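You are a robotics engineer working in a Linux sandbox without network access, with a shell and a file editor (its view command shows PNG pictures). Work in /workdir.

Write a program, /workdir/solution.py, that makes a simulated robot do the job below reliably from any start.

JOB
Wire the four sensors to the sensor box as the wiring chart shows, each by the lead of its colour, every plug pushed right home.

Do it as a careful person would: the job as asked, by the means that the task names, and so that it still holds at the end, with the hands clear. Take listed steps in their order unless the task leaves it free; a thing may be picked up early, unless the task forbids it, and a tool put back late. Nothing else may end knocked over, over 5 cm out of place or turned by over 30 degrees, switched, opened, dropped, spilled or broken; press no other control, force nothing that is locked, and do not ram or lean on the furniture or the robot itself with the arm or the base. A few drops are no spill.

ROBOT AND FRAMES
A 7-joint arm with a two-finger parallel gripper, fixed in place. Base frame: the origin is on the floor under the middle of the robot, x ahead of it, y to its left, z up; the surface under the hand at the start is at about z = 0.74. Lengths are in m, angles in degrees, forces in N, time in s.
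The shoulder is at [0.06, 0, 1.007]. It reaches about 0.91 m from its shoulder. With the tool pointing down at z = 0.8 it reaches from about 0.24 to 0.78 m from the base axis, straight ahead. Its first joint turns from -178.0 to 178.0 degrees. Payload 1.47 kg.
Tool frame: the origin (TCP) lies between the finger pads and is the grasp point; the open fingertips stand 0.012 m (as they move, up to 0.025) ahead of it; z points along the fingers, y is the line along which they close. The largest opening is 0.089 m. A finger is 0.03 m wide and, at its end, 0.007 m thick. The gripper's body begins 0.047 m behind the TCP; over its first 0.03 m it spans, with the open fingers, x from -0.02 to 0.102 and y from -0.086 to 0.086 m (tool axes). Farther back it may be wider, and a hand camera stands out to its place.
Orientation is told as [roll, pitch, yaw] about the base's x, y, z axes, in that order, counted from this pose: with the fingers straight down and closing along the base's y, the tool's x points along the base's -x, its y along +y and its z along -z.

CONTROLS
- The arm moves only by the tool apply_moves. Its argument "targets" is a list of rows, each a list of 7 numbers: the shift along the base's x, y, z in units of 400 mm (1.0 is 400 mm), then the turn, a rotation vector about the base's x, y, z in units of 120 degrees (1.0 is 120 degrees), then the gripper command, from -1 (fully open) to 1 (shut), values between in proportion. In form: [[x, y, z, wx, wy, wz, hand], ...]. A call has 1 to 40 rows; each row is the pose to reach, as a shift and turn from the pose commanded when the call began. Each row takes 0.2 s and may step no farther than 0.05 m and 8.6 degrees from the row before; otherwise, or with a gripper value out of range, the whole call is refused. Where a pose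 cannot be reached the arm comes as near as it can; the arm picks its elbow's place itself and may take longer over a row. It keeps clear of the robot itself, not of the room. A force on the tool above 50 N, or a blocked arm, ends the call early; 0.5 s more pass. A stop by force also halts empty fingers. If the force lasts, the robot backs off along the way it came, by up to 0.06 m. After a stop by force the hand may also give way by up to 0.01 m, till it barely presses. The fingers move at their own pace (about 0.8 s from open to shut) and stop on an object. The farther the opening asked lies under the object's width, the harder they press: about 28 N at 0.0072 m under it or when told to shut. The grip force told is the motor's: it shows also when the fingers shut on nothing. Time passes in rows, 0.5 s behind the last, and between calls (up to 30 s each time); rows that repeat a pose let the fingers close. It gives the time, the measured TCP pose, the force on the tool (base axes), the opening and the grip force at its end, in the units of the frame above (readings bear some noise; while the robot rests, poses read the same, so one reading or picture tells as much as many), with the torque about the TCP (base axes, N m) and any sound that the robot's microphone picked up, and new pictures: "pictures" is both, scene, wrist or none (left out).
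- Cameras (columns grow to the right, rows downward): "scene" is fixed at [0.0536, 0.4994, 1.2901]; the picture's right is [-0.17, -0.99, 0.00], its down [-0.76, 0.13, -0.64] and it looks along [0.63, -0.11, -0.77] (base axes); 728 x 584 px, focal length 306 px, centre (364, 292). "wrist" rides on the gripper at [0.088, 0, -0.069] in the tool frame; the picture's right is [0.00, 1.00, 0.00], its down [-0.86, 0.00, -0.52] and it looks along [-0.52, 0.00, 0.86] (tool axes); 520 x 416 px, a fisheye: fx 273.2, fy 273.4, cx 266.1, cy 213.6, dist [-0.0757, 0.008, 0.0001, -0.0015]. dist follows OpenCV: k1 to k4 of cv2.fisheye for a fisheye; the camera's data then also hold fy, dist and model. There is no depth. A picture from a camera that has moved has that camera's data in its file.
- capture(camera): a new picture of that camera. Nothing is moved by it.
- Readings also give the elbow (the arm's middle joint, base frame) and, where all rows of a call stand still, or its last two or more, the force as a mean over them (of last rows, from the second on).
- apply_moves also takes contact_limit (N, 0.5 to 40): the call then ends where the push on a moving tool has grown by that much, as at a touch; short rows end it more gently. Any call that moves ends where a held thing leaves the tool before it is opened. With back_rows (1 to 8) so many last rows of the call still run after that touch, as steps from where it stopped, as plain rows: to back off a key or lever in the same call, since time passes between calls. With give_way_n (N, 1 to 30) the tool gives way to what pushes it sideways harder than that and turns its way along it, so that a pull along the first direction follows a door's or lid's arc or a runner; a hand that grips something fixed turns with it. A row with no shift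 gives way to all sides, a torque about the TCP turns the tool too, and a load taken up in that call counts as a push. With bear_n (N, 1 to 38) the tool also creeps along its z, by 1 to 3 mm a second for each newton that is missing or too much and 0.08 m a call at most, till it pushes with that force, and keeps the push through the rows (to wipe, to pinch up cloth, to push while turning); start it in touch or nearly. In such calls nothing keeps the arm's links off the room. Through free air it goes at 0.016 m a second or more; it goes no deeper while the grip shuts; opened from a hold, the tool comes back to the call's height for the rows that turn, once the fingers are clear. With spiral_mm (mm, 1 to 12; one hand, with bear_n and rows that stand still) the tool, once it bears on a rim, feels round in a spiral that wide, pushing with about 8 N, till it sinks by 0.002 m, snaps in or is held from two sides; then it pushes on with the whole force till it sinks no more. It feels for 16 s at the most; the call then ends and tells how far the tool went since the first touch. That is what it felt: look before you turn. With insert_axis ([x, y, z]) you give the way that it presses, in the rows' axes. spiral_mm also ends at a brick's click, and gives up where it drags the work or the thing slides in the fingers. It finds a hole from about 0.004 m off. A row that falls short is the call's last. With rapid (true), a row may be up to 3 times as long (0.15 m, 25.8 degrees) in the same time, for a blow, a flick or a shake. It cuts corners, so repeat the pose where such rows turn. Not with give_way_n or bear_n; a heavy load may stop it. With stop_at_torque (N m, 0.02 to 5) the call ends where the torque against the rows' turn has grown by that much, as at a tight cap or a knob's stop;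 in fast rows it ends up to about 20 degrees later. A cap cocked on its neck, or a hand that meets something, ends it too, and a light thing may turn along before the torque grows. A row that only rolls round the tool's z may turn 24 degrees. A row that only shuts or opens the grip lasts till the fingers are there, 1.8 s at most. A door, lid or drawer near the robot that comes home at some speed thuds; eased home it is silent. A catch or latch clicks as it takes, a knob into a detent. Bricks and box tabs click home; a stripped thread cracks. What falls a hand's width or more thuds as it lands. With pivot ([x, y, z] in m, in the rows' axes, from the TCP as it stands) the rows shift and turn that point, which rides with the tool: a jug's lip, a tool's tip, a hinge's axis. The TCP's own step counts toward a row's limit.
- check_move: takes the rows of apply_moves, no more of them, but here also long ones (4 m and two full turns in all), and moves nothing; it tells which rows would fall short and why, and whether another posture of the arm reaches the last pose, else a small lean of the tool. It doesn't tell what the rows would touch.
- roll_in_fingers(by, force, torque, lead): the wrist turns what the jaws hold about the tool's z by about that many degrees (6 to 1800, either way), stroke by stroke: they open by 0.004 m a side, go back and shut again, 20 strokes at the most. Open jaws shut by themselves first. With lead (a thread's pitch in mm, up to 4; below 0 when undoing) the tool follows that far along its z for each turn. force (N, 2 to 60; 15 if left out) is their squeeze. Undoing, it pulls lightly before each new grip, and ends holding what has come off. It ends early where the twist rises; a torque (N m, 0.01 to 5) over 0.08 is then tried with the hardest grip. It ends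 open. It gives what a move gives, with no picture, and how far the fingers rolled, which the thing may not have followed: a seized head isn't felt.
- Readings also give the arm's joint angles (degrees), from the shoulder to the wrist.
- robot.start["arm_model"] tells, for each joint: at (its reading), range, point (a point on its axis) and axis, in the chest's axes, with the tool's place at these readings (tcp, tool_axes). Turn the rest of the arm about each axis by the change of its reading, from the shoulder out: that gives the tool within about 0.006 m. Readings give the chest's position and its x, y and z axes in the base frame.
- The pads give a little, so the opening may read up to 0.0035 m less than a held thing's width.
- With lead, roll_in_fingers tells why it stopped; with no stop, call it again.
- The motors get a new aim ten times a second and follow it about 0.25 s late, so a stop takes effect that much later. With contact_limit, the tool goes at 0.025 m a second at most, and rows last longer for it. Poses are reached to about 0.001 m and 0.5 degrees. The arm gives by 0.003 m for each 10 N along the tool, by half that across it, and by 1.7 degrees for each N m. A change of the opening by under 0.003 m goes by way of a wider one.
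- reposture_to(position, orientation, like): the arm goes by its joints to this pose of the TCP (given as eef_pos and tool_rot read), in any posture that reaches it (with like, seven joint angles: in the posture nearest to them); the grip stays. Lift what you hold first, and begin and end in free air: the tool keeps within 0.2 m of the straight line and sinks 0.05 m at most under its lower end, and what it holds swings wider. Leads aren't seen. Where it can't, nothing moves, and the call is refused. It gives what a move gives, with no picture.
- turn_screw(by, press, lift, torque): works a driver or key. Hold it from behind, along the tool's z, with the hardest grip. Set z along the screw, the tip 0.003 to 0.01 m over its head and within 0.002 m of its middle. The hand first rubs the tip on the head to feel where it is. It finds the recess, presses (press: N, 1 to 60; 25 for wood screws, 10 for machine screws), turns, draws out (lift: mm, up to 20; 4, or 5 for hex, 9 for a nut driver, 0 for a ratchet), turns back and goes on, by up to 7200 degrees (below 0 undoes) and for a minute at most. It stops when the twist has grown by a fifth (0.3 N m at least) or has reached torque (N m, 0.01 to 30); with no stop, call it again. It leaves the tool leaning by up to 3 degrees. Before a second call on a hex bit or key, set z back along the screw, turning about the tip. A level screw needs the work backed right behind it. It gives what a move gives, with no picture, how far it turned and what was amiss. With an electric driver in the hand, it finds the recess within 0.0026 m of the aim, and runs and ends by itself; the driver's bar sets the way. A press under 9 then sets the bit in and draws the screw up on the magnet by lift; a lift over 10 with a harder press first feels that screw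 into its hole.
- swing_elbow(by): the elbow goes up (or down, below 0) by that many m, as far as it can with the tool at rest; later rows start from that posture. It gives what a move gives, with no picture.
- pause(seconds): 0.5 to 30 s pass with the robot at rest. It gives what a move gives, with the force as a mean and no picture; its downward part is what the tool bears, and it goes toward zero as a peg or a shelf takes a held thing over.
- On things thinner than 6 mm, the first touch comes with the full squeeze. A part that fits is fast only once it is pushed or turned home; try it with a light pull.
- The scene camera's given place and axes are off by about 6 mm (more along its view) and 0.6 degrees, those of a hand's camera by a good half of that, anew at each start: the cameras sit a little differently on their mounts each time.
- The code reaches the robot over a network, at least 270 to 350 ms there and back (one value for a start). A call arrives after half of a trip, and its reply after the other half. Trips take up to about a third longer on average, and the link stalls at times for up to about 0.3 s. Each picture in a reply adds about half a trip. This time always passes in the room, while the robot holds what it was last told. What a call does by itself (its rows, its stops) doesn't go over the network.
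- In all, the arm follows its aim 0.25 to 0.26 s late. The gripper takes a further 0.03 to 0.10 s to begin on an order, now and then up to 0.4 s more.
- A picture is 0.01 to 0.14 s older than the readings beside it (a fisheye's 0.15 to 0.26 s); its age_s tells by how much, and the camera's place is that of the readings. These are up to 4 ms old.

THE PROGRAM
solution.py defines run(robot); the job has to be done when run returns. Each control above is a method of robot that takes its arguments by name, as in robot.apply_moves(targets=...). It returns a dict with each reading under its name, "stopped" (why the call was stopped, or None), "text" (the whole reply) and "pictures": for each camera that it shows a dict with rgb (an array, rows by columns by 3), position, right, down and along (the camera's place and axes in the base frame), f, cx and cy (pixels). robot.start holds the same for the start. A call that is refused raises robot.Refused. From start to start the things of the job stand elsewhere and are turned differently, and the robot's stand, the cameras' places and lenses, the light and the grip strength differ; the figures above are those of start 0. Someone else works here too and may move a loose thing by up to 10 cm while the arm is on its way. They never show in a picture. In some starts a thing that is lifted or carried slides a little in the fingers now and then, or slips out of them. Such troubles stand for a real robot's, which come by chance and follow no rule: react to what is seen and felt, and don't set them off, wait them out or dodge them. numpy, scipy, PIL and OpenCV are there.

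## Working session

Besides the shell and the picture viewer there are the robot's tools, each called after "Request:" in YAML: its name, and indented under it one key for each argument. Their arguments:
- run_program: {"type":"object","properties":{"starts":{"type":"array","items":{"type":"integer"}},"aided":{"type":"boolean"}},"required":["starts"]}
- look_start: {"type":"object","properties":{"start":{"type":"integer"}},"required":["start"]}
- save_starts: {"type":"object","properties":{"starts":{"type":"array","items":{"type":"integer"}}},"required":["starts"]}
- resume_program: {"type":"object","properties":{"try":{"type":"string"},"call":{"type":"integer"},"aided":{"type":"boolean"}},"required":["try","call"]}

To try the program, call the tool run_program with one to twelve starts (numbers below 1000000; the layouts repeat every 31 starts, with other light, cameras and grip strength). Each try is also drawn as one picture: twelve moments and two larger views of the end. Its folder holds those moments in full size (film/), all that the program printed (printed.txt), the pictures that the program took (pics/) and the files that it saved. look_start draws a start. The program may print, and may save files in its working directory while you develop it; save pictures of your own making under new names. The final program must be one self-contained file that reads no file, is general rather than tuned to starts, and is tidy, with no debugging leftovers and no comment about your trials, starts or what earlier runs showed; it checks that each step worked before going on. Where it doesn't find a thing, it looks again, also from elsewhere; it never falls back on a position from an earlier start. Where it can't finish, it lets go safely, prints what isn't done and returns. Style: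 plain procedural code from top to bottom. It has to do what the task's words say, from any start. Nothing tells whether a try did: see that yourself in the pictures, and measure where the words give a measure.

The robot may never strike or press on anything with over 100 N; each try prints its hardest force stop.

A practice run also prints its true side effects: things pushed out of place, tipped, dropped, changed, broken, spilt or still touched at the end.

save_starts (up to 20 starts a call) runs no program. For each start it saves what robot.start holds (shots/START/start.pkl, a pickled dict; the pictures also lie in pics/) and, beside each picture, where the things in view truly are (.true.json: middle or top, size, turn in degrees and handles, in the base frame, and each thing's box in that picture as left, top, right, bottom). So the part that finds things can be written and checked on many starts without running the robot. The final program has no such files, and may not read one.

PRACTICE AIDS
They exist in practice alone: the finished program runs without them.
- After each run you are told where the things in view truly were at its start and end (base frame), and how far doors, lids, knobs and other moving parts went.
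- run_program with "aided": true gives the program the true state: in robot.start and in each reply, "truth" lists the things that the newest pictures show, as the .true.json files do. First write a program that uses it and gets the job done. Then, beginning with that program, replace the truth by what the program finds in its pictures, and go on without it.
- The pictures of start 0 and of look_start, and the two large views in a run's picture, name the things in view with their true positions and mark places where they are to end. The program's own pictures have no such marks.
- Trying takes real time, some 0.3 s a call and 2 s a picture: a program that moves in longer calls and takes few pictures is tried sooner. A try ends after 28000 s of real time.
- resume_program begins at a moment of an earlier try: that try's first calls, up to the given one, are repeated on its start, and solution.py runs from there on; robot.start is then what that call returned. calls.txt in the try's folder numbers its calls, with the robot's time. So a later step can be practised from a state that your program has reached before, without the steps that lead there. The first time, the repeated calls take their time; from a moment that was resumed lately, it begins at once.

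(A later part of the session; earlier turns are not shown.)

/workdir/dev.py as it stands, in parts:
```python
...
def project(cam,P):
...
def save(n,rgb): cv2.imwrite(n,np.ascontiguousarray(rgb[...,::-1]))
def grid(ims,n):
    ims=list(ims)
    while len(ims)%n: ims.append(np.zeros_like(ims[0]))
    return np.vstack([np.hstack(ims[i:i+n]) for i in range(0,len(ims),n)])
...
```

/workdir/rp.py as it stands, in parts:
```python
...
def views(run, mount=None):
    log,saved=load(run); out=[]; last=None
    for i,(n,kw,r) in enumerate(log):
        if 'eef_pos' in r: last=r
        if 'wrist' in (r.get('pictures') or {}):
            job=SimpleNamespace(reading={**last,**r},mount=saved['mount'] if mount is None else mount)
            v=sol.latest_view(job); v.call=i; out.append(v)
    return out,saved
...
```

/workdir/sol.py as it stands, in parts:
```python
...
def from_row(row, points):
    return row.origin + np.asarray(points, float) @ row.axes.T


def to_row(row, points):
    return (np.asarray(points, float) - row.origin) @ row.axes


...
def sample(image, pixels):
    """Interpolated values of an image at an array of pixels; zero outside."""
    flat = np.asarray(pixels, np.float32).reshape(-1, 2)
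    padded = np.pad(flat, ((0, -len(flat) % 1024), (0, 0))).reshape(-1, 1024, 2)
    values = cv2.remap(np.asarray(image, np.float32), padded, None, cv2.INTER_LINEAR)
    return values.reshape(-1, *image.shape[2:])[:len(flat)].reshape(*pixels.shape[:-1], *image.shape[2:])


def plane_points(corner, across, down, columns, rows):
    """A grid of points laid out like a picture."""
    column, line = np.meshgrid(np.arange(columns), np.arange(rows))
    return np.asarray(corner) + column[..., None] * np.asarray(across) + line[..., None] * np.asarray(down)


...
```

Request:
run_program:
  starts: [156,161,169,170,171,173,174,175,176,177,178,182]

```text
start 156: the program ran to its end; ended at 923 s after 297 calls; force stops 0; side effects: none; picture: runs/037_start156/film.png
truly, at the start (base frame, m): green lead middle [0.654, 0.123, 0.744]; green plug middle [0.602, 0.238, 0.747], turned -163.0 degrees; green plug middle [0.635, 0.25, 0.747], turned -164.0 degrees; yellow lead middle [0.578, 0.131, 0.745]; yellow plug middle [0.472, 0.199, 0.747], turned -132.0 degrees; yellow plug middle [0.499, 0.234, 0.747], turned -135.0 degrees; purple lead middle [0.307, 0.457, 0.743]; purple plug middle [0.346, 0.335, 0.747], turned 29.0 degrees; purple plug middle [0.387, 0.357, 0.747], turned -154.0 degrees; orange lead middle [0.485, 0.406, 0.743]; orange plug middle [0.551, 0.296, 0.747], turned 44.0 degrees; orange plug middle [0.586, 0.326, 0.747], turned 42.0 degrees
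truly, at the end (base frame, m): green lead middle [0.432, 0.356, 0.764]; green plug middle [0.42, 0.524, 0.78], turned -41.0 degrees; green plug middle [0.598, 0.345, 0.78], turned -58.0 degrees; yellow lead middle [0.428, 0.344, 0.758]; yellow plug middle [0.479, 0.465, 0.78], turned 134.0 degrees; yellow plug middle [0.541, 0.404, 0.78], turned 136.0 degrees; purple lead middle [0.574, 0.196, 0.759]; purple plug middle [0.691, 0.253, 0.779], turned -122.0 degrees; purple plug middle [0.63, 0.315, 0.78], turned 155.0 degrees; orange lead middle [0.585, 0.208, 0.766]; orange plug middle [0.752, 0.193, 0.78], turned 140.0 degrees; orange plug middle [0.57, 0.374, 0.781], turned 112.0 degrees; blue case middle [0.82, 0.007, 0.748], turned -42.0 degrees; orange case middle [0.905, 0.092, 0.748], turned -49.0 degrees
truly, parts that move: brown mailer left inner wall turns from 90 (shut) to 0 (open) degrees: -0 at the start, -0 to -0 on the way, -0 at the end; brown mailer left wall top turns from 90 (shut) to 0 (open) degrees: -0 at the start, -0 to -0 on the way, -0 at the end
0 yellow FLOW [   6. -211.    6.] 93 0.0 
1 yellow BOX 1 [126. -79.  10.] -69 0.0 
2 green BOX 3 [120. -16.   7.] -18 1.0 
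3 green DOOR [-117. -119.    6.] 41 0.0 
4 purple AIR [-127. -210.    6.] -107 0.4 
   slide -10 
5 purple BOX 4 [ 93. -28.   6.] 1 0.0 
6 cable orange [-87. -68.   5.] 0.084 2.6
   slide score 0.02 0.034 0.021
   slid [ -15. -125.    0.] stopped
   caught [ -99. -184.   99.] [ 3.8  2.  -1.5]
   caught [-124. -189.   98.] [ 4.6  2.8 -2. ]
7 orange TRAY [  38. -153.    7.] -79 0.0 
8 orange BOX 2 [ 91. -43.   7.] 20 0.0 
   peck -1.5 0.5
9 All four sensors are wired to the box.
[-0.8, -0.3, -0.0, -0.1, -1.6, 0.4, -0.1, 0.0] [9.4, 9.6, 11.1, 9.2, 10.3, 9.7, 10.0, 9.5]
cpu 69

start 161: the program ran to its end; ended at 1142 s after 372 calls; force stops 0; side effects: none; picture: runs/037_start161/film.png
truly, at the start (base frame, m): green lead middle [0.602, 0.065, 0.745]; green plug middle [0.53, 0.171, 0.748], turned -141.0 degrees; green plug middle [0.573, 0.189, 0.747], turned -157.0 degrees; yellow lead middle [0.537, 0.102, 0.743]; yellow plug middle [0.423, 0.154, 0.747], turned 52.0 degrees; yellow plug middle [0.447, 0.195, 0.747], turned 153.0 degrees; purple lead middle [0.215, 0.372, 0.743]; purple plug middle [0.276, 0.259, 0.747], turned 40.0 degrees; purple plug middle [0.312, 0.288, 0.747], turned -149.0 degrees; orange lead middle [0.354, 0.441, 0.743]; orange plug middle [0.401, 0.331, 0.747], turned 20.0 degrees; orange plug middle [0.445, 0.346, 0.747], turned 20.0 degrees
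truly, at the end (base frame, m): green lead middle [0.362, 0.288, 0.759]; green plug middle [0.349, 0.454, 0.78], turned 134.0 degrees; green plug middle [0.528, 0.274, 0.779], turned -31.0 degrees; yellow lead middle [0.349, 0.28, 0.761]; yellow plug middle [0.409, 0.395, 0.78], turned -29.0 degrees; yellow plug middle [0.47, 0.333, 0.78], turned 136.0 degrees; purple lead middle [0.502, 0.126, 0.759]; purple plug middle [0.621, 0.182, 0.78], turned 163.0 degrees; purple plug middle [0.559, 0.244, 0.78], turned 136.0 degrees; orange lead middle [0.519, 0.134, 0.765]; orange plug middle [0.681, 0.122, 0.78], turned -69.0 degrees; orange plug middle [0.499, 0.303, 0.779], turned -130.0 degrees; blue case middle [0.75, -0.064, 0.748], turned -42.0 degrees; orange case middle [0.834, 0.021, 0.748], turned -49.0 degrees
truly, parts that move: brown mailer left inner wall turns from 90 (shut) to 0 (open) degrees: -0 at the start, -0 to -0 on the way, -0 at the end; brown mailer left outer wall turns from 90 (shut) to 0 (open) degrees: -0 at the start, -0 to -0 on the way, -0 at the end; brown mailer left wall top turns from 90 (shut) to 0 (open) degrees: -0 at the start, -0 to -0 on the way, -0 at the end
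0 green DOOR [ 69. -81.   6.] 73 0.9 
   slide 15 
1 green BOX 3 [-51. -70.   7.] -32 0.0 
2 purple AIR [-122. -209.    5.] -97 0.0 
3 purple BOX 4 [ 63. -27.   6.] 13 0.0 
4 yellow FLOW [   4. -182.    7.] 98 0.0 
   slide 10 
5 yellow BOX 1 [-25. -97.   6.] -33 5.7 R
   width 0.0177
6 cable yellow [ -76. -166.    7.] 0.034 0.4
   aside [ 26. -33.   0.] -25
   held back
7 cable yellow [-133. -207.    6.] 0.117 3.8
   drag to [-235. -150.    0.]
8 yellow BOX 1 [-60. -67.   6.] -35 1.0 
9 cable orange [-296.  -43.    4.] 0.167 7.5
   drag to [-335. -140.    0.]
10 cable orange [-230. -121.    5.] 0.055 1.5
   slide score 0.03 0.038 0.0
   slid [-65. -45.   0.] 
11 orange TRAY [-190. -185.    6.] -114 0.0 
12 orange BOX 2 [ 108. -102.    6.] 40 2.7 
   peck 0 -2.9
13 All four sensors are wired to the box.
[-0.3, -0.3, -0.1, -1.0, -1.4, 0.9, 0.4, -0.0] [10.9, 13.3, 10.4, 8.8, 9.7, 10.0, 11.9, 13.1]
cpu 82

start 169: the program ran to its end; ended at 947 s after 290 calls; force stops 0; side effects: none; picture: runs/037_start169/film.png
truly, at the start (base frame, m): green lead middle [0.583, 0.2, 0.747]; green plug middle [0.497, 0.293, 0.747], turned 46.0 degrees; green plug middle [0.54, 0.312, 0.748], turned -16.0 degrees; yellow lead middle [0.516, 0.169, 0.743]; yellow plug middle [0.4, 0.225, 0.747], turned 60.0 degrees; yellow plug middle [0.424, 0.255, 0.747], turned 57.0 degrees; purple lead middle [0.301, 0.408, 0.743]; purple plug middle [0.412, 0.344, 0.747], turned 72.0 degrees; purple plug middle [0.428, 0.387, 0.747], turned 73.0 degrees; orange lead middle [0.184, 0.527, 0.743]; orange plug middle [0.292, 0.459, 0.747], turned 71.0 degrees; orange plug middle [0.309, 0.502, 0.747], turned 69.0 degrees
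truly, at the end (base frame, m): green lead middle [0.307, 0.445, 0.764]; green plug middle [0.278, 0.596, 0.78], turned -45.0 degrees; green plug middle [0.459, 0.415, 0.78], turned 138.0 degrees; yellow lead middle [0.281, 0.418, 0.771]; yellow plug middle [0.399, 0.474, 0.781], turned -43.0 degrees; yellow plug middle [0.338, 0.536, 0.78], turned -45.0 degrees; purple lead middle [0.432, 0.268, 0.759]; purple plug middle [0.55, 0.324, 0.78], turned -14.0 degrees; purple plug middle [0.489, 0.385, 0.78], turned -22.0 degrees; orange lead middle [0.443, 0.279, 0.763]; orange plug middle [0.61, 0.264, 0.78], turned -54.0 degrees; orange plug middle [0.429, 0.444, 0.78], turned 12.0 degrees; blue case middle [0.683, 0.072, 0.748], turned -33.0 degrees; orange case middle [0.764, 0.163, 0.748], turned -49.0 degrees
truly, parts that move: brown mailer left inner wall turns from 90 (shut) to 0 (open) degrees: -0 at the start, -0 to -0 on the way, -0 at the end; brown mailer left wall top turns from 90 (shut) to 0 (open) degrees: -0 at the start, -0 to -0 on the way, -0 at the end
0 green DOOR [107. -77.   6.] 90 0.0 
1 green BOX 3 [ -42. -127.    7.] -79 0.0 
2 orange BOX 2 [-122.  -51.    5.] -66 0.0 
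3 orange TRAY [141. -51.   6.] -31 0.0 
4 purple AIR [ 62. -86.   6.] -57 0.0 
   slide 20 
5 purple BOX 4 [ 92. -18.   6.] 8 0.0 
6 cable yellow [ 189. -175.    5.] 0.053 1.4
   slide score 0.028 0.038 0.0
   slid [ 95. -25.   0.] 
7 cable yellow [ 230. -124.    3.] 0.08 2.4
   slide score 0.03 0.036 0.0
   slid [ 75. -25.   0.] 
8 yellow FLOW [ 176. -155.    8.] 73 0.0 
9 yellow BOX 1 [-94. -29.   4.] -20 0.8 
10 All four sensors are wired to the box.
[-0.9, -0.8, -1.7, -0.8, -0.8, -0.3, 0.0, -0.7] [9.4, 10.2, 8.9, 12.8, 9.1, 12.6, 14.6, 13.8]
cpu 71

start 170: the program ran to its end; ended at 914 s after 283 calls; force stops 0; side effects: none; picture: runs/037_start170/film.png
truly, at the start (base frame, m): green lead middle [0.541, 0.33, 0.744]; green plug middle [0.46, 0.401, 0.747], turned -121.0 degrees; green plug middle [0.483, 0.441, 0.747], turned 60.0 degrees; yellow lead middle [0.56, 0.266, 0.743]; yellow plug middle [0.433, 0.278, 0.747], turned 81.0 degrees; yellow plug middle [0.445, 0.322, 0.748], turned -14.0 degrees; purple lead middle [0.174, 0.51, 0.743]; purple plug middle [0.27, 0.424, 0.747], turned 60.0 degrees; purple plug middle [0.294, 0.463, 0.747], turned 61.0 degrees; orange lead middle [0.232, 0.572, 0.743]; orange plug middle [0.344, 0.51, 0.747], turned 73.0 degrees; orange plug middle [0.359, 0.553, 0.747], turned 72.0 degrees; blue case middle [0.679, 0.148, 0.748], turned -42.0 degrees; orange case middle [0.764, 0.233, 0.748], turned -49.0 degrees; brown mailer left inner wall middle [0.763, 0.087, 0.741], turned to -0.0 degrees (shut 90.0, open 0.0); brown mailer left wall top middle [0.784, 0.066, 0.741], turned to -0.0 degrees (shut 90.0, open 0.0)
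truly, at the end (base frame, m): green lead middle [0.292, 0.503, 0.76]; green plug middle [0.278, 0.667, 0.78], turned 175.0 degrees; green plug middle [0.459, 0.486, 0.78], turned 138.0 degrees; yellow lead middle [0.279, 0.494, 0.768]; yellow plug middle [0.338, 0.607, 0.78], turned -35.0 degrees; yellow plug middle [0.399, 0.544, 0.78], turned -8.0 degrees; purple lead middle [0.434, 0.336, 0.762]; purple plug middle [0.55, 0.394, 0.781], turned 53.0 degrees; purple plug middle [0.489, 0.456, 0.78], turned 132.0 degrees; orange lead middle [0.445, 0.35, 0.759]; orange plug middle [0.61, 0.335, 0.78], turned 136.0 degrees; orange plug middle [0.429, 0.515, 0.78], turned 136.0 degrees; blue case middle [0.679, 0.148, 0.748], turned -42.0 degrees; orange case middle [0.764, 0.233, 0.748], turned -49.0 degrees
truly, parts that move: brown mailer left inner wall turns from 90 (shut) to 0 (open) degrees: -0 at the start, -0 to -0 on the way, -0 at the end; brown mailer left wall top turns from 90 (shut) to 0 (open) degrees: -0 at the start, -0 to -0 on the way, -0 at the end
0 yellow FLOW [ 126. -195.    6.] 119 0.0 
1 yellow BOX 1 [  7. -69.   6.] -29 0.0 
   nose (0.02, -0.015, 0.01) [-0.7 -0.  -0.2]
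2 orange TRAY [-54. -69.   7.] -64 2.2 
   slide -25 
3 orange BOX 2 [  27. -142.    7.] 58 0.0 
4 purple AIR [ -37. -177.    6.] -75 6.2 
   slide 35 
   carry stopped stopped in row 8: the force on the tool changed by [ -39. -146.  167.]
   aside [ 21. -28.   0.] -25
5 purple AIR [  13. -242.    6.] -109 0.0 
6 purple BOX 4 [  8. -55.   7.] 28 2.6 R
   caught [ 64. -22.  95.] [-1.6 -2.1  1. ]
7 green BOX 3 [ 45. -47.   7.] 79 3.5 R
   slide -25 
8 green DOOR [-235. -113.    7.] 77 0.0 
9 All four sensors are wired to the box.
[0.3, -0.4, -1.3, -0.1, -0.4, 0.1, 0.1, -0.2] [13.8, 11.5, 12.8, 10.7, 16.5, 13.4, 14.2, 15.6]
cpu 65

start 171: the program ran to its end; ended at 868 s after 273 calls; force stops 0; side effects: none; picture: runs/037_start171/film.png
truly, at the start (base frame, m): green lead middle [0.678, 0.24, 0.743]; green plug middle [0.566, 0.286, 0.747], turned -113.0 degrees; green plug middle [0.582, 0.329, 0.747], turned 70.0 degrees; yellow lead middle [0.643, 0.139, 0.743]; yellow plug middle [0.521, 0.178, 0.747], turned 66.0 degrees; yellow plug middle [0.543, 0.218, 0.747], turned 63.0 degrees; purple lead middle [0.276, 0.401, 0.743]; purple plug middle [0.362, 0.307, 0.747], turned 54.0 degrees; purple plug middle [0.39, 0.344, 0.747], turned 55.0 degrees; orange lead middle [0.396, 0.505, 0.743]; orange plug middle [0.459, 0.393, 0.747], turned 42.0 degrees; orange plug middle [0.494, 0.422, 0.747], turned 40.0 degrees; blue case middle [0.785, 0.042, 0.748], turned -42.0 degrees
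truly, at the end (base frame, m): green lead middle [0.395, 0.399, 0.757]; green plug middle [0.384, 0.561, 0.78], turned -43.0 degrees; green plug middle [0.565, 0.38, 0.78], turned 134.0 degrees; yellow lead middle [0.391, 0.378, 0.769]; yellow plug middle [0.444, 0.501, 0.78], turned -45.0 degrees; yellow plug middle [0.506, 0.439, 0.78], turned -45.0 degrees; purple lead middle [0.537, 0.232, 0.763]; purple plug middle [0.656, 0.288, 0.781], turned 39.0 degrees; purple plug middle [0.595, 0.35, 0.78], turned 133.0 degrees; orange lead middle [0.549, 0.242, 0.771]; orange plug middle [0.715, 0.229, 0.781], turned 58.0 degrees; orange plug middle [0.536, 0.408, 0.78], turned -12.0 degrees; blue case middle [0.785, 0.042, 0.748], turned -42.0 degrees; orange case middle [0.87, 0.127, 0.748], turned -49.0 degrees
truly, parts that move: brown mailer left inner wall turns from 90 (shut) to 0 (open) degrees: -0 at the start, -0 to -0 on the way, -0 at the end; brown mailer left outer wall turns from 90 (shut) to 0 (open) degrees: -0 at the start, -0 to -0 on the way, -0 at the end; brown mailer left wall top turns from 90 (shut) to 0 (open) degrees: -0 at the start, -0 to -0 on the way, -0 at the end
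0 purple AIR [ -45. -207.    5.] -82 0.0 
1 purple BOX 4 [ -9. -72.   7.] 34 0.0 
2 green DOOR [ 64. -93.   7.] 114 0.0 
   slide -15 
   peck 0 -1.2
3 green BOX 3 [-18. -81.   7.] -36 1.5 
4 orange TRAY [-37. -84.   6.] -94 0.0 
5 orange BOX 2 [ 94. -45.   7.] 25 0.0 
6 yellow BOX 1 [  93. -154.    8.] 105 0.9 
   snagged
   carry stopped stopped in row 6: the force on the tool changed by [ 128. -133.  149.]
   aside [-225.   38.    0.] -25
7 yellow BOX 1 [-133. -101.    4.] 87 0.0 
8 yellow FLOW [-160. -131.    7.] 51 0.0 
9 All four sensors are wired to the box.
[-0.1, 0.3, -0.2, -0.1, -0.1, 0.9, -0.2, 0.1] [10.5, 9.6, 9.6, 12.1, 10.9, 9.8, 9.9, 9.3]
cpu 55

start 173: the program ran to its end; ended at 1054 s after 310 calls; force stops 0; side effects: none; picture: runs/037_start173/film.png
truly, at the start (base frame, m): green lead middle [0.582, 0.172, 0.744]; green plug middle [0.472, 0.239, 0.747], turned 51.0 degrees; green plug middle [0.497, 0.267, 0.747], turned 49.0 degrees; yellow lead middle [0.587, 0.103, 0.744]; yellow plug middle [0.458, 0.102, 0.747], turned 81.0 degrees; yellow plug middle [0.468, 0.146, 0.747], turned -100.0 degrees; purple lead middle [0.226, 0.335, 0.743]; purple plug middle [0.3, 0.23, 0.747], turned 47.0 degrees; purple plug middle [0.332, 0.263, 0.747], turned 48.0 degrees; orange lead middle [0.336, 0.391, 0.743]; orange plug middle [0.413, 0.288, 0.747], turned 50.0 degrees; orange plug middle [0.444, 0.322, 0.747], turned 48.0 degrees
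truly, at the end (base frame, m): green lead middle [0.327, 0.334, 0.764]; green plug middle [0.312, 0.49, 0.78], turned -51.0 degrees; green plug middle [0.493, 0.309, 0.779], turned -48.0 degrees; yellow lead middle [0.347, 0.307, 0.777]; yellow plug middle [0.373, 0.43, 0.78], turned -45.0 degrees; yellow plug middle [0.435, 0.368, 0.781], turned -55.0 degrees; purple lead middle [0.469, 0.161, 0.757]; purple plug middle [0.585, 0.218, 0.779], turned -111.0 degrees; purple plug middle [0.524, 0.279, 0.78], turned 132.0 degrees; orange lead middle [0.479, 0.177, 0.764]; orange plug middle [0.645, 0.158, 0.78], turned -43.0 degrees; orange plug middle [0.465, 0.339, 0.78], turned -9.0 degrees; blue case middle [0.714, -0.028, 0.748], turned -42.0 degrees; orange case middle [0.799, 0.057, 0.748], turned -49.0 degrees
truly, parts that move: brown mailer left inner wall turns from 90 (shut) to 0 (open) degrees: -0 at the start, -0 to -0 on the way, -0 at the end; brown mailer left wall top turns from 90 (shut) to 0 (open) degrees: -0 at the start, -0 to -0 on the way, -0 at the end; brown mailer left outer wall turns from 90 (shut) to 0 (open) degrees: -0 at the start, -0 to -0 on the way, -0 at the end
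0 green DOOR [ 28. -84.   7.] 96 0.0 
1 green BOX 3 [-47. -65.   4.] -29 1.0 
2 yellow FLOW [ 33. -93.   7.] -47 2.4 R
3 cable yellow [ -82. -218.   20.] 0.128 4.4
   drag to [-255. -130.    0.]
4 cable yellow [-255.  -96.    5.] 0.086 3.2
   aside [222.  -4.   0.] 0
5 yellow BOX 1 [-168. -137.    5.] 92 4.3 
6 purple AIR [ -24. -205.    6.] -89 0.5 
7 purple BOX 4 [  -3. -136.    6.] 53 0.0 
8 cable orange [-167.  -94.    5.] 0.124 6.1
   drag to [-335. -180.    0.]
   held back
9 cable orange [-146. -127.    4.] 0.058 1.6
   aside [302.   4.   0.] 0
10 orange BOX 2 [-11.  -1.   7.] -28 3.4 R
   nose (0, 0, 0) [ 3.3 -0.4  1.9]
11 orange TRAY [225. -95.   7.] -11 0.0 
12 All four sensors are wired to the box.
[-0.2, 0.1, -0.3, 0.2, -0.5, 0.8, 0.7, 0.4] [9.4, 10.1, 9.3, 10.6, 9.9, 9.5, 10.1, 9.6]
cpu 85

start 174: the program ran to its end; ended at 1202 s after 383 calls; force stops 0; side effects: none; picture: runs/037_start174/film.png
truly, at the start (base frame, m): green lead middle [0.566, 0.204, 0.743]; green plug middle [0.445, 0.247, 0.747], turned -123.0 degrees; green plug middle [0.468, 0.287, 0.747], turned 62.0 degrees; yellow lead middle [0.416, 0.169, 0.743]; yellow plug middle [0.305, 0.234, 0.747], turned 53.0 degrees; yellow plug middle [0.335, 0.269, 0.747], turned 50.0 degrees; purple lead middle [0.179, 0.463, 0.743]; purple plug middle [0.206, 0.339, 0.747], turned 24.0 degrees; purple plug middle [0.249, 0.354, 0.747], turned 27.0 degrees; orange lead middle [0.179, 0.541, 0.745]; orange plug middle [0.24, 0.429, 0.748], turned 22.0 degrees; orange plug middle [0.282, 0.462, 0.747], turned 41.0 degrees; blue case middle [0.643, 0.042, 0.748], turned -42.0 degrees; brown mailer left inner wall middle [0.728, -0.019, 0.741], turned to -0.0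 degrees (shut 90.0, open 0.0); brown mailer left front ear middle [0.724, -0.122, 0.741], turned to -0.0 degrees (shut 90.0, open 0.0); brown mailer left wall top middle [0.749, -0.04, 0.741], turned to -0.0 degrees (shut 90.0, open 0.0)
truly, at the end (base frame, m): green lead middle [0.281, 0.416, 0.771]; green plug middle [0.243, 0.561, 0.78], turned -37.0 degrees; green plug middle [0.422, 0.38, 0.781], turned -120.0 degrees; yellow lead middle [0.241, 0.388, 0.76]; yellow plug middle [0.303, 0.501, 0.78], turned -166.0 degrees; yellow plug middle [0.364, 0.439, 0.78], turned -114.0 degrees; purple lead middle [0.395, 0.233, 0.761]; purple plug middle [0.515, 0.288, 0.78], turned -44.0 degrees; purple plug middle [0.453, 0.35, 0.78], turned -26.0 degrees; orange lead middle [0.409, 0.244, 0.76]; orange plug middle [0.574, 0.228, 0.779], turned -119.0 degrees; orange plug middle [0.394, 0.409, 0.78], turned 137.0 degrees; blue case middle [0.643, 0.042, 0.748], turned -42.0 degrees; orange case middle [0.728, 0.127, 0.748], turned -49.0 degrees
truly, parts that move: brown mailer left inner wall turns from 90 (shut) to 0 (open) degrees: -0 at the start, -0 to -0 on the way, -0 at the end; brown mailer left front ear turns from 90 (shut) to 0 (open) degrees: -0 at the start, -0 to -0 on the way, -0 at the end; brown mailer left wall top turns from 90 (shut) to 0 (open) degrees: -0 at the start, -0 to -0 on the way, -0 at the end
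0 orange TRAY [-117. -114.    7.] -94 1.6 
   short 0.0045
1 orange BOX 2 [-111.  -61.    7.] -93 2.4 R
2 orange TRAY [ 46. -97.   5.] -23 0.0 
3 green DOOR [ 105. -103.    8.] 105 0.0 
4 green BOX 3 [ -94. -103.    6.] -33 4.0 
   short 0.0084
5 cable green [-176. -191.    6.] 0.07 1.9
   aside [-23.  79.   0.] -25
6 green BOX 3 [-107.  -32.    7.] -33 0.0 
7 cable purple [-136. -132.    5.] 0.027 0.5
   slide score 0.033 0.036 0.0
   slid [-15.  35.   0.] 
8 cable yellow [ 186. -181.    5.] 0.076 2.3
   slide score 0.03 0.038 0.0
   slid [-75. -35.   0.] 
9 purple BOX 4 [ -75. -129.    7.] -112 0.0 
   no snap 0.010887288589731928
10 press [(5, (-3.9, 0.67), True)]
   press 5 11.7 True
11 purple AIR [175. -35.   7.] -14 1.0 
12 yellow FLOW [ -12. -202.    7.] 86 0.0 
13 yellow BOX 1 [ -46. -130.    7.] -46 5.0 
   not home 0.017832858803147278
   aside [-17. -35.   0.] 0
   caught [ -81. -100.  126.] [ 0.   0.2 -1.6]
14 yellow BOX 1 [-62.  -2.   9.] -12 2.1 
15 All four sensors are wired to the box.
[-0.9, -0.9, -0.8, -0.5, -1.5, -0.1, -0.4, -1.0] [11.7, 10.4, 10.7, 10.5, 11.1, 11.7, 10.8, 13.6]
cpu 99

start 175: the program ran to its end; ended at 1260 s after 373 calls; force stops 0; side effects: none; picture: runs/037_start175/film.png
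truly, at the start (base frame, m): green lead middle [0.694, 0.113, 0.745]; green plug middle [0.631, 0.224, 0.747], turned 21.0 degrees; green plug middle [0.678, 0.242, 0.747], turned 13.0 degrees; yellow lead middle [0.706, 0.085, 0.745]; yellow plug middle [0.578, 0.111, 0.748], turned 66.0 degrees; yellow plug middle [0.601, 0.154, 0.748], turned -19.0 degrees; purple lead middle [0.303, 0.418, 0.745]; purple plug middle [0.377, 0.311, 0.748], turned -66.0 degrees; purple plug middle [0.399, 0.34, 0.748], turned 16.0 degrees; orange lead middle [0.396, 0.354, 0.743]; orange plug middle [0.496, 0.273, 0.747], turned -119.0 degrees; orange plug middle [0.518, 0.314, 0.747], turned 60.0 degrees
truly, at the end (base frame, m): green lead middle [0.446, 0.372, 0.774]; green plug middle [0.419, 0.525, 0.78], turned -45.0 degrees; green plug middle [0.6, 0.344, 0.78], turned 83.0 degrees; yellow lead middle [0.428, 0.341, 0.764]; yellow plug middle [0.479, 0.465, 0.78], turned 116.0 degrees; yellow plug middle [0.541, 0.404, 0.78], turned 98.0 degrees; purple lead middle [0.562, 0.237, 0.777]; purple plug middle [0.629, 0.315, 0.78], turned 130.0 degrees; purple plug middle [0.691, 0.254, 0.78], turned -19.0 degrees; orange lead middle [0.58, 0.212, 0.768]; orange plug middle [0.751, 0.193, 0.78], turned -50.0 degrees; orange plug middle [0.571, 0.374, 0.78], turned 138.0 degrees; blue case middle [0.82, 0.007, 0.748], turned -42.0 degrees; orange case middle [0.905, 0.092, 0.748], turned -49.0 degrees
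truly, parts that move: brown mailer left inner wall turns from 90 (shut) to 0 (open) degrees: -0 at the start, -0 to -0 on the way, -0 at the end
0 yellow BOX 1 [ 131. -160.    6.] 113 0.0 
1 yellow FLOW [-212. -104.    6.] 36 1.2 
   short 0.0042
2 cable yellow [-164. -169.   11.] 0.025 4.6
   aside [-46.  46.   0.] 0
3 yellow FLOW [-261.  -58.    7.] 39 0.0 
4 purple AIR [ -86. -187.    6.] -85 2.6 
   snagged
   carry stopped stopped in row 10: the force on the tool changed b [-122. -137.  212.]
   aside [198.  31.   0.] 0
5 purple BOX 4 [ 112. -108.    5.] -99 0.0 
6 purple AIR [188. -99.   6.] -75 0.0 
7 orange TRAY [  20. -130.    7.] -63 0.0 
8 orange BOX 2 [ -15. -103.    7.] 46 0.0 
9 cable green [181. -85.   4.] 0.035 1.1
   aside [-353.  -58.    0.] 0
10 cable green [  53. -203.   18.] 0.16 5.3
   drag to [-135. -160.    0.]
11 green DOOR [-168.  -96.    8.] -16 0.0 
12 afresh green
   POP
   pulled [ -0.1 -26.4   0.5] 0.0148
13 cable green [-29. -87.  47.] 0.047 0.9
   aside [-190.  -92.    0.] 25
14 green BOX 3 [-187.  -74.   24.] -32 0.0 
   peck 0 2.2
15 All four sensors are wired to the box.
[0.6, -0.3, 0.9, 0.6, 0.4, 1.0, 1.1, 1.2] [9.8, 9.6, 10.3, 10.0, 10.5, 9.6, 10.4, 9.4]
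cpu 109

start 176: the program ran to its end; ended at 862 s after 267 calls; force stops 0; side effects: none; picture: runs/037_start176/film.png
truly, at the start (base frame, m): green lead middle [0.558, 0.286, 0.743]; green plug middle [0.45, 0.356, 0.747], turned -134.0 degrees; green plug middle [0.481, 0.39, 0.747], turned 48.0 degrees; yellow lead middle [0.434, 0.32, 0.743]; yellow plug middle [0.386, 0.41, 0.747], turned 52.0 degrees; yellow plug middle [0.415, 0.446, 0.747], turned 51.0 degrees; purple lead middle [0.172, 0.57, 0.743]; purple plug middle [0.23, 0.456, 0.747], turned 39.0 degrees; purple plug middle [0.267, 0.484, 0.747], turned 40.0 degrees; orange lead middle [0.247, 0.603, 0.743]; orange plug middle [0.326, 0.503, 0.747], turned 51.0 degrees; orange plug middle [0.357, 0.537, 0.747], turned 50.0 degrees
truly, at the end (base frame, m): green lead middle [0.293, 0.501, 0.76]; green plug middle [0.278, 0.667, 0.78], turned 133.0 degrees; green plug middle [0.459, 0.486, 0.78], turned 127.0 degrees; yellow lead middle [0.283, 0.515, 0.762]; yellow plug middle [0.4, 0.545, 0.78], turned 135.0 degrees; yellow plug middle [0.338, 0.607, 0.78], turned -45.0 degrees; purple lead middle [0.433, 0.336, 0.76]; purple plug middle [0.55, 0.395, 0.78], turned 103.0 degrees; purple plug middle [0.488, 0.456, 0.78], turned -113.0 degrees; orange lead middle [0.444, 0.35, 0.761]; orange plug middle [0.61, 0.335, 0.78], turned 102.0 degrees; orange plug middle [0.429, 0.515, 0.78], turned 135.0 degrees; blue case middle [0.679, 0.148, 0.748], turned -42.0 degrees; orange case middle [0.764, 0.233, 0.748], turned -49.0 degrees
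truly, parts that move: brown mailer left inner wall turns from 90 (shut) to 0 (open) degrees: -0 at the start, -0 to -0 on the way, -0 at the end; brown mailer left wall top turns from 90 (shut) to 0 (open) degrees: -0 at the start, -0 to -0 on the way, -0 at the end
0 green DOOR [  79. -116.    7.] 92 0.0 
   slide -10 stopped
1 green BOX 3 [-22. -88.   7.] -36 0.3 
2 orange TRAY [-58. -96.   6.] -86 0.0 
3 orange BOX 2 [ 88. -46.   8.] 24 0.0 
4 cable purple [-173. -177.    4.] 0.037 0.7
   slide score 0.03 0.038 0.0
   slid [-85. -25.   0.] 
5 yellow FLOW [ -8. -79.   7.] 95 2.7 
   slide -35 
6 yellow BOX 1 [-127.  -50.    7.] -10 1.0 
7 purple AIR [-158. -244.    8.] -115 0.0 
   edge [-335. -112.] True
8 purple BOX 4 [ 79. -35.   8.] 2 0.0 
9 All four sensors are wired to the box.
[-0.4, -0.6, -0.2, -0.4, -0.4, -0.7, -0.1, -0.1] [9.2, 10.2, 10.3, 10.0, 11.6, 10.6, 11.3, 10.4]
cpu 65

start 177: the program ran to its end; ended at 1139 s after 351 calls; force stops 0; side effects: none; picture: runs/037_start177/film.png
truly, at the start (base frame, m): green lead middle [0.524, 0.25, 0.744]; green plug middle [0.483, 0.371, 0.747], turned 6.0 degrees; green plug middle [0.528, 0.379, 0.747], turned 11.0 degrees; yellow lead middle [0.524, 0.204, 0.745]; yellow plug middle [0.424, 0.279, 0.747], turned -138.0 degrees; yellow plug middle [0.454, 0.315, 0.748], turned -125.0 degrees; purple lead middle [0.265, 0.543, 0.745]; purple plug middle [0.335, 0.437, 0.747], turned -137.0 degrees; purple plug middle [0.368, 0.467, 0.747], turned -135.0 degrees; orange lead middle [0.339, 0.506, 0.743]; orange plug middle [0.409, 0.399, 0.747], turned 47.0 degrees; orange plug middle [0.443, 0.431, 0.747], turned 45.0 degrees
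truly, at the end (base frame, m): green lead middle [0.364, 0.43, 0.763]; green plug middle [0.349, 0.596, 0.78], turned 135.0 degrees; green plug middle [0.529, 0.415, 0.778], turned -28.0 degrees; yellow lead middle [0.355, 0.416, 0.758]; yellow plug middle [0.409, 0.536, 0.779], turned 124.0 degrees; yellow plug middle [0.47, 0.474, 0.78], turned 35.0 degrees; purple lead middle [0.5, 0.27, 0.758]; purple plug middle [0.62, 0.324, 0.78], turned -44.0 degrees; purple plug middle [0.559, 0.385, 0.779], turned -54.0 degrees; orange lead middle [0.514, 0.28, 0.764]; orange plug middle [0.681, 0.264, 0.78], turned -41.0 degrees; orange plug middle [0.5, 0.445, 0.78], turned 130.0 degrees; blue case middle [0.75, 0.078, 0.748], turned -42.0 degrees; orange case middle [0.834, 0.163, 0.748], turned -49.0 degrees
truly, parts that move: brown mailer left inner wall turns from 90 (shut) to 0 (open) degrees: -0 at the start, -0 to -0 on the way, -0 at the end; brown mailer left wall top turns from 90 (shut) to 0 (open) degrees: -0 at the start, -0 to -0 on the way, -0 at the end
0 purple BOX 4 [-103.  -93.    7.] -89 2.5 R
1 purple AIR [248. -56.   7.] -41 0.0 
   peck 0 2.2
2 yellow FLOW [  10. -179.    6.] 85 0.0 
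   slide 20 
3 yellow BOX 1 [  -6. -102.    7.] -36 3.9 R
4 cable orange [-105.  -65.    6.] 0.026 0.6
   aside [ 63. -79.   0.] -25
5 cable green [ 105. -203.    7.] 0.088 3.4
   aside [-255.  103.    0.] 50
   held back
6 cable green [ 102. -158.    6.] 0.078 2.2
   aside [-9. 27.  0.] 25
7 green BOX 3 [-32. -89.   6.] 72 5.6 R
   short 0.0053
8 cable green [  90. -126.   26.] 0.079 2.4
   aside [-249.    4.    0.] 0
9 green BOX 3 [ 105. -103.    5.] -47 2.5 
   slide 25 stopped
   peck 0 -1.2
10 green DOOR [-246.  -97.    6.] 50 0.0 
   peck 0 2.2
11 orange BOX 2 [  35. -167.    4.] -105 5.6 R
12 orange TRAY [ 213. -100.    7.] -47 0.0 
13 All four sensors are wired to the box.
[0.4, -0.0, 0.2, 0.1, -0.7, 0.7, -0.1, 0.8] [9.8, 9.2, 10.5, 10.4, 9.1, 9.9, 8.8, 9.8]
cpu 87

start 178: the program ran to its end; ended at 1181 s after 387 calls; force stops 0; side effects: none; picture: runs/037_start178/film.png
truly, at the start (base frame, m): green lead middle [0.499, 0.219, 0.744]; green plug middle [0.402, 0.303, 0.747], turned -137.0 degrees; green plug middle [0.427, 0.322, 0.747], turned -134.0 degrees; yellow lead middle [0.467, 0.165, 0.744]; yellow plug middle [0.348, 0.205, 0.747], turned 65.0 degrees; yellow plug middle [0.357, 0.228, 0.747], turned 71.0 degrees; purple lead middle [0.251, 0.425, 0.752]; purple plug middle [0.333, 0.339, 0.747], turned -135.0 degrees; purple plug middle [0.366, 0.373, 0.747], turned 45.0 degrees; orange lead middle [0.125, 0.521, 0.743]; orange plug middle [0.232, 0.451, 0.747], turned -130.0 degrees; orange plug middle [0.25, 0.493, 0.747], turned 69.0 degrees
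truly, at the end (base frame, m): green lead middle [0.221, 0.431, 0.76]; green plug middle [0.207, 0.596, 0.78], turned 134.0 degrees; green plug middle [0.387, 0.415, 0.779], turned 122.0 degrees; yellow lead middle [0.211, 0.417, 0.762]; yellow plug middle [0.267, 0.535, 0.781], turned -148.0 degrees; yellow plug middle [0.329, 0.474, 0.78], turned 126.0 degrees; purple lead middle [0.353, 0.343, 0.774]; purple plug middle [0.479, 0.324, 0.78], turned 132.0 degrees; purple plug middle [0.418, 0.385, 0.78], turned -48.0 degrees; orange lead middle [0.366, 0.298, 0.773]; orange plug middle [0.358, 0.444, 0.779], turned -37.0 degrees; orange plug middle [0.539, 0.264, 0.781], turned -46.0 degrees; blue case middle [0.608, 0.078, 0.748], turned -42.0 degrees; orange case middle [0.693, 0.163, 0.748], turned -49.0 degrees
truly, parts that move: brown mailer left inner wall turns from 90 (shut) to 0 (open) degrees: -0 at the start, -0 to -0 on the way, -0 at the end; brown mailer left wall top turns from 90 (shut) to 0 (open) degrees: -0 at the start, -0 to -0 on the way, -0 at the end
0 green DOOR [ 83. -86.   7.] 88 0.0 
1 green BOX 3 [ -78. -117.    7.] -44 0.0 
2 cable purple [-48. -74.   4.] 0.042 0.9
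   aside [ 77. -15.   0.] 0
3 purple AIR [117. -79.   6.] -60 3.2 
   short 0.0134
4 yellow FLOW [ 105. -207.    8.] 124 0.0 
5 cable yellow [ -44. -144.   23.] 0.035 0.9
   aside [ 32. -39.   0.] -50
6 yellow BOX 1 [  74. -165.    7.] -80 0.0 
7 purple AIR [117. -74.   6.] -56 5.5 R
   short 0.0084
8 cable purple [ -92. -100.   19.] 0.166 5.9
   drag to [-135. -180.    0.]
   caught [-135. -176.  162.] [ 1.   1.4 -1.5]
9 purple BOX 4 [ 45. -73.   6.] -35 3.6 
10 purple AIR [180. -77.   6.] -43 0.0 
11 cable orange [-196.  -87.    3.] 0.041 1.1
   aside [368. -23.   0.] 0
12 orange TRAY [181. -36.   5.] -3 1.4 
13 orange BOX 2 [111. -82.  11.] -46 2.7 R
   peck 0 -4.6
14 All four sensors are wired to the box.
[-1.3, -1.8, -1.3, -1.8, -2.1, -1.1, -1.1, -1.6] [9.5, 9.6, 10.0, 8.5, 8.7, 9.7, 9.4, 10.0]
cpu 98

start 182: the program ran to its end; ended at 873 s after 262 calls; force stops 0; side effects: none; picture: runs/037_start182/film.png
truly, at the start (base frame, m): green lead middle [0.669, 0.252, 0.743]; green plug middle [0.548, 0.288, 0.747], turned -114.0 degrees; green plug middle [0.565, 0.33, 0.747], turned 68.0 degrees; yellow lead middle [0.602, 0.153, 0.743]; yellow plug middle [0.483, 0.201, 0.747], turned 62.0 degrees; yellow plug middle [0.508, 0.24, 0.747], turned 58.0 degrees; purple lead middle [0.212, 0.488, 0.743]; purple plug middle [0.304, 0.4, 0.747], turned 57.0 degrees; purple plug middle [0.33, 0.438, 0.747], turned 76.0 degrees; orange lead middle [0.381, 0.475, 0.743]; orange plug middle [0.402, 0.349, 0.747], turned 22.0 degrees; orange plug middle [0.445, 0.365, 0.747], turned 21.0 degrees
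truly, at the end (base frame, m): green lead middle [0.362, 0.431, 0.765]; green plug middle [0.349, 0.596, 0.78], turned 135.0 degrees; green plug middle [0.53, 0.415, 0.78], turned 157.0 degrees; yellow lead middle [0.352, 0.418, 0.759]; yellow plug middle [0.409, 0.536, 0.78], turned -44.0 degrees; yellow plug middle [0.47, 0.474, 0.78], turned -82.0 degrees; purple lead middle [0.504, 0.266, 0.761]; purple plug middle [0.621, 0.324, 0.78], turned -44.0 degrees; purple plug middle [0.559, 0.385, 0.78], turned 134.0 degrees; orange lead middle [0.515, 0.28, 0.759]; orange plug middle [0.681, 0.264, 0.78], turned -43.0 degrees; orange plug middle [0.5, 0.445, 0.78], turned 154.0 degrees; blue case middle [0.75, 0.078, 0.748], turned -42.0 degrees; orange case middle [0.834, 0.163, 0.748], turned -49.0 degrees
truly, parts that move: brown mailer left inner wall turns from 90 (shut) to 0 (open) degrees: -0 at the start, -0 to -0 on the way, -0 at the end; brown mailer left wall top turns from 90 (shut) to 0 (open) degrees: -0 at the start, -0 to -0 on the way, -0 at the end
0 yellow BOX 1 [ 103. -162.    8.] 102 0.0 
1 yellow FLOW [-267.  -72.    7.] 32 0.0 
2 orange BOX 2 [  21. -123.    6.] -115 0.0 
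3 orange TRAY [ 178. -100.    8.] -47 0.0 
4 green DOOR [  99. -105.    7.] 113 0.0 
5 green BOX 3 [-91. -61.   5.] -21 0.0 
6 cable purple [-182. -188.    4.] 0.026 0.5
   slide score 0.024 0.028 0.0
   slid [-65. -25.   0.] 
7 purple AIR [-160. -193.    6.] -77 0.0 
   slide -10 
8 purple BOX 4 [  53. -131.    6.] 39 2.8 R
9 All four sensors are wired to the box.
[-0.8, -0.6, -0.3, -0.3, -0.9, 0.2, -0.0, -0.3] [10.2, 10.0, 10.5, 10.0, 9.5, 10.1, 10.2, 9.7]
cpu 68
```

```bash
cd /workdir; python3 - <<'E'
import rp,sol,numpy as np,cv2
from dev import *
V,sv=rp.views('037_start169'); row=sv['row']
print(sol.to_row(row,[[0.679,0.078,0.748],[0.764,0.163,0.748]]))
ims=[]
for v in V:
    if np.linalg.norm(sol.to_row(row,v.given_place)-[0.13,-0.19,0.30])<0.01:
        g=sol.plane_points(sol.from_row(row,[-0.1,0.04,0.005]),0.00125*row.axes[:,0],-0.00125*row.axes[:,1],540,280)
        im=sol.sample(v.rgb,sol.project(v,g)); im=np.clip(im*170/np.median(im),0,255).astype(np.uint8); cv2.putText(im,str(len(ims)),(5,270),0,0.7,(255,255,0),2); ims.append(im)
save('v/a.png',grid([ims[i] for i in (0,1,6,7,8,9)],3))
E
```

```text
[[ 0.41490219 -0.10000399  0.00791853]
 [ 0.41496371  0.02020415  0.00791853]]
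```

View /workdir/v/a.png

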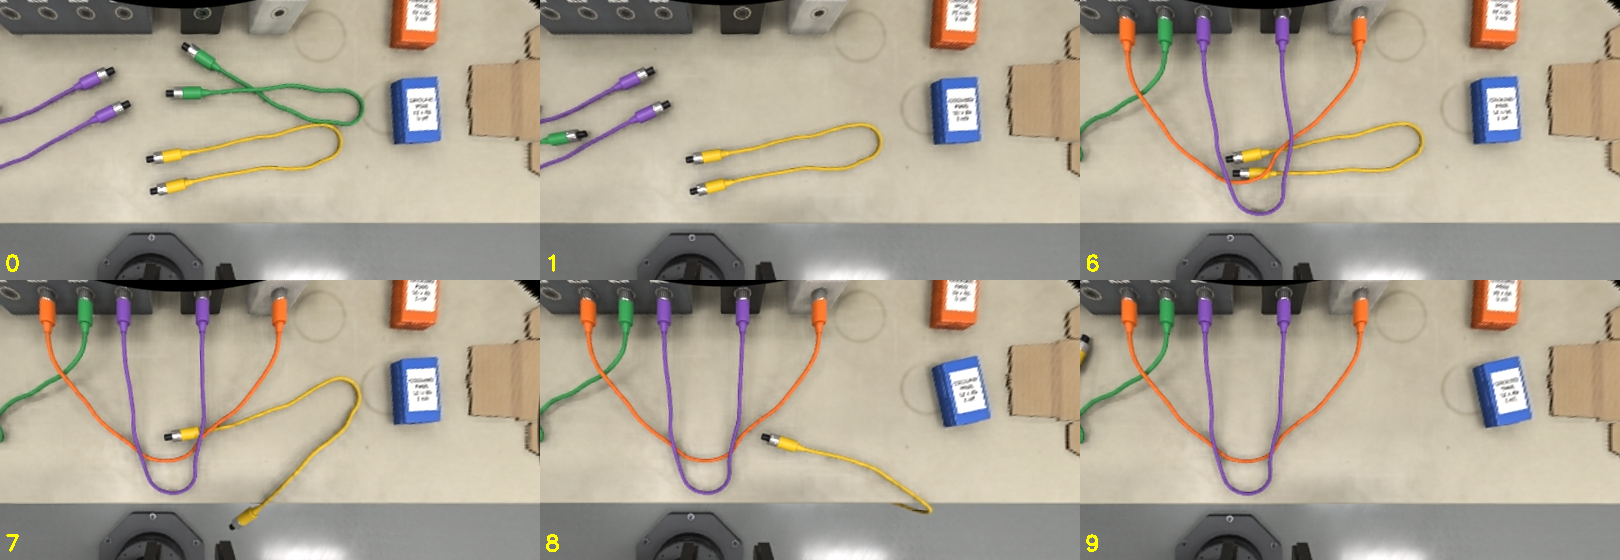

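```bash
cd /workdir; cat > ba.py <<'E'
# before/after of cable steps matching a pattern
import rp,sol,numpy as np,cv2,re,glob,sys
from dev import *
ims=[]
for r in sorted(glob.glob(f'runs/{sys.argv[1]}*')):
    T=open(r+'/printed.txt').read(); tops=None
    for m in re.finditer(r'^(\d+) cable (\w+) \[(.*?)\].*\n((?:   .*\n)*)',T,re.M):
        k=re.search(sys.argv[2]+r' \[(.*?)\]',m[4])
        if not k: continue
        tops=tops or rp.tops(r[5:],out=None); n=int(m[1]); a=np.array(m[3].split(),float)[:2]; b=np.array(k[1].split(),float)[:2]
        b=b if 'drag' in sys.argv[2] else a+b
        px=lambda p:(int((p[0]+330)/1.25),int((40-p[1])/1.25))
        pair=[tops[n].copy(),tops[n+1].copy()]
        cv2.arrowedLine(pair[0],px(a),px(b),(255,0,0),2); cv2.circle(pair[1],px(b),7,(255,0,0),2)
        ims+=[cv2.resize(p,None,fx=0.74,fy=0.74,interpolation=cv2.INTER_AREA) for p in pair]
save('v/a.png',grid(ims,4)); print(len(ims)//2)
E
python3 ba.py 037 slid
```

```text
8
```

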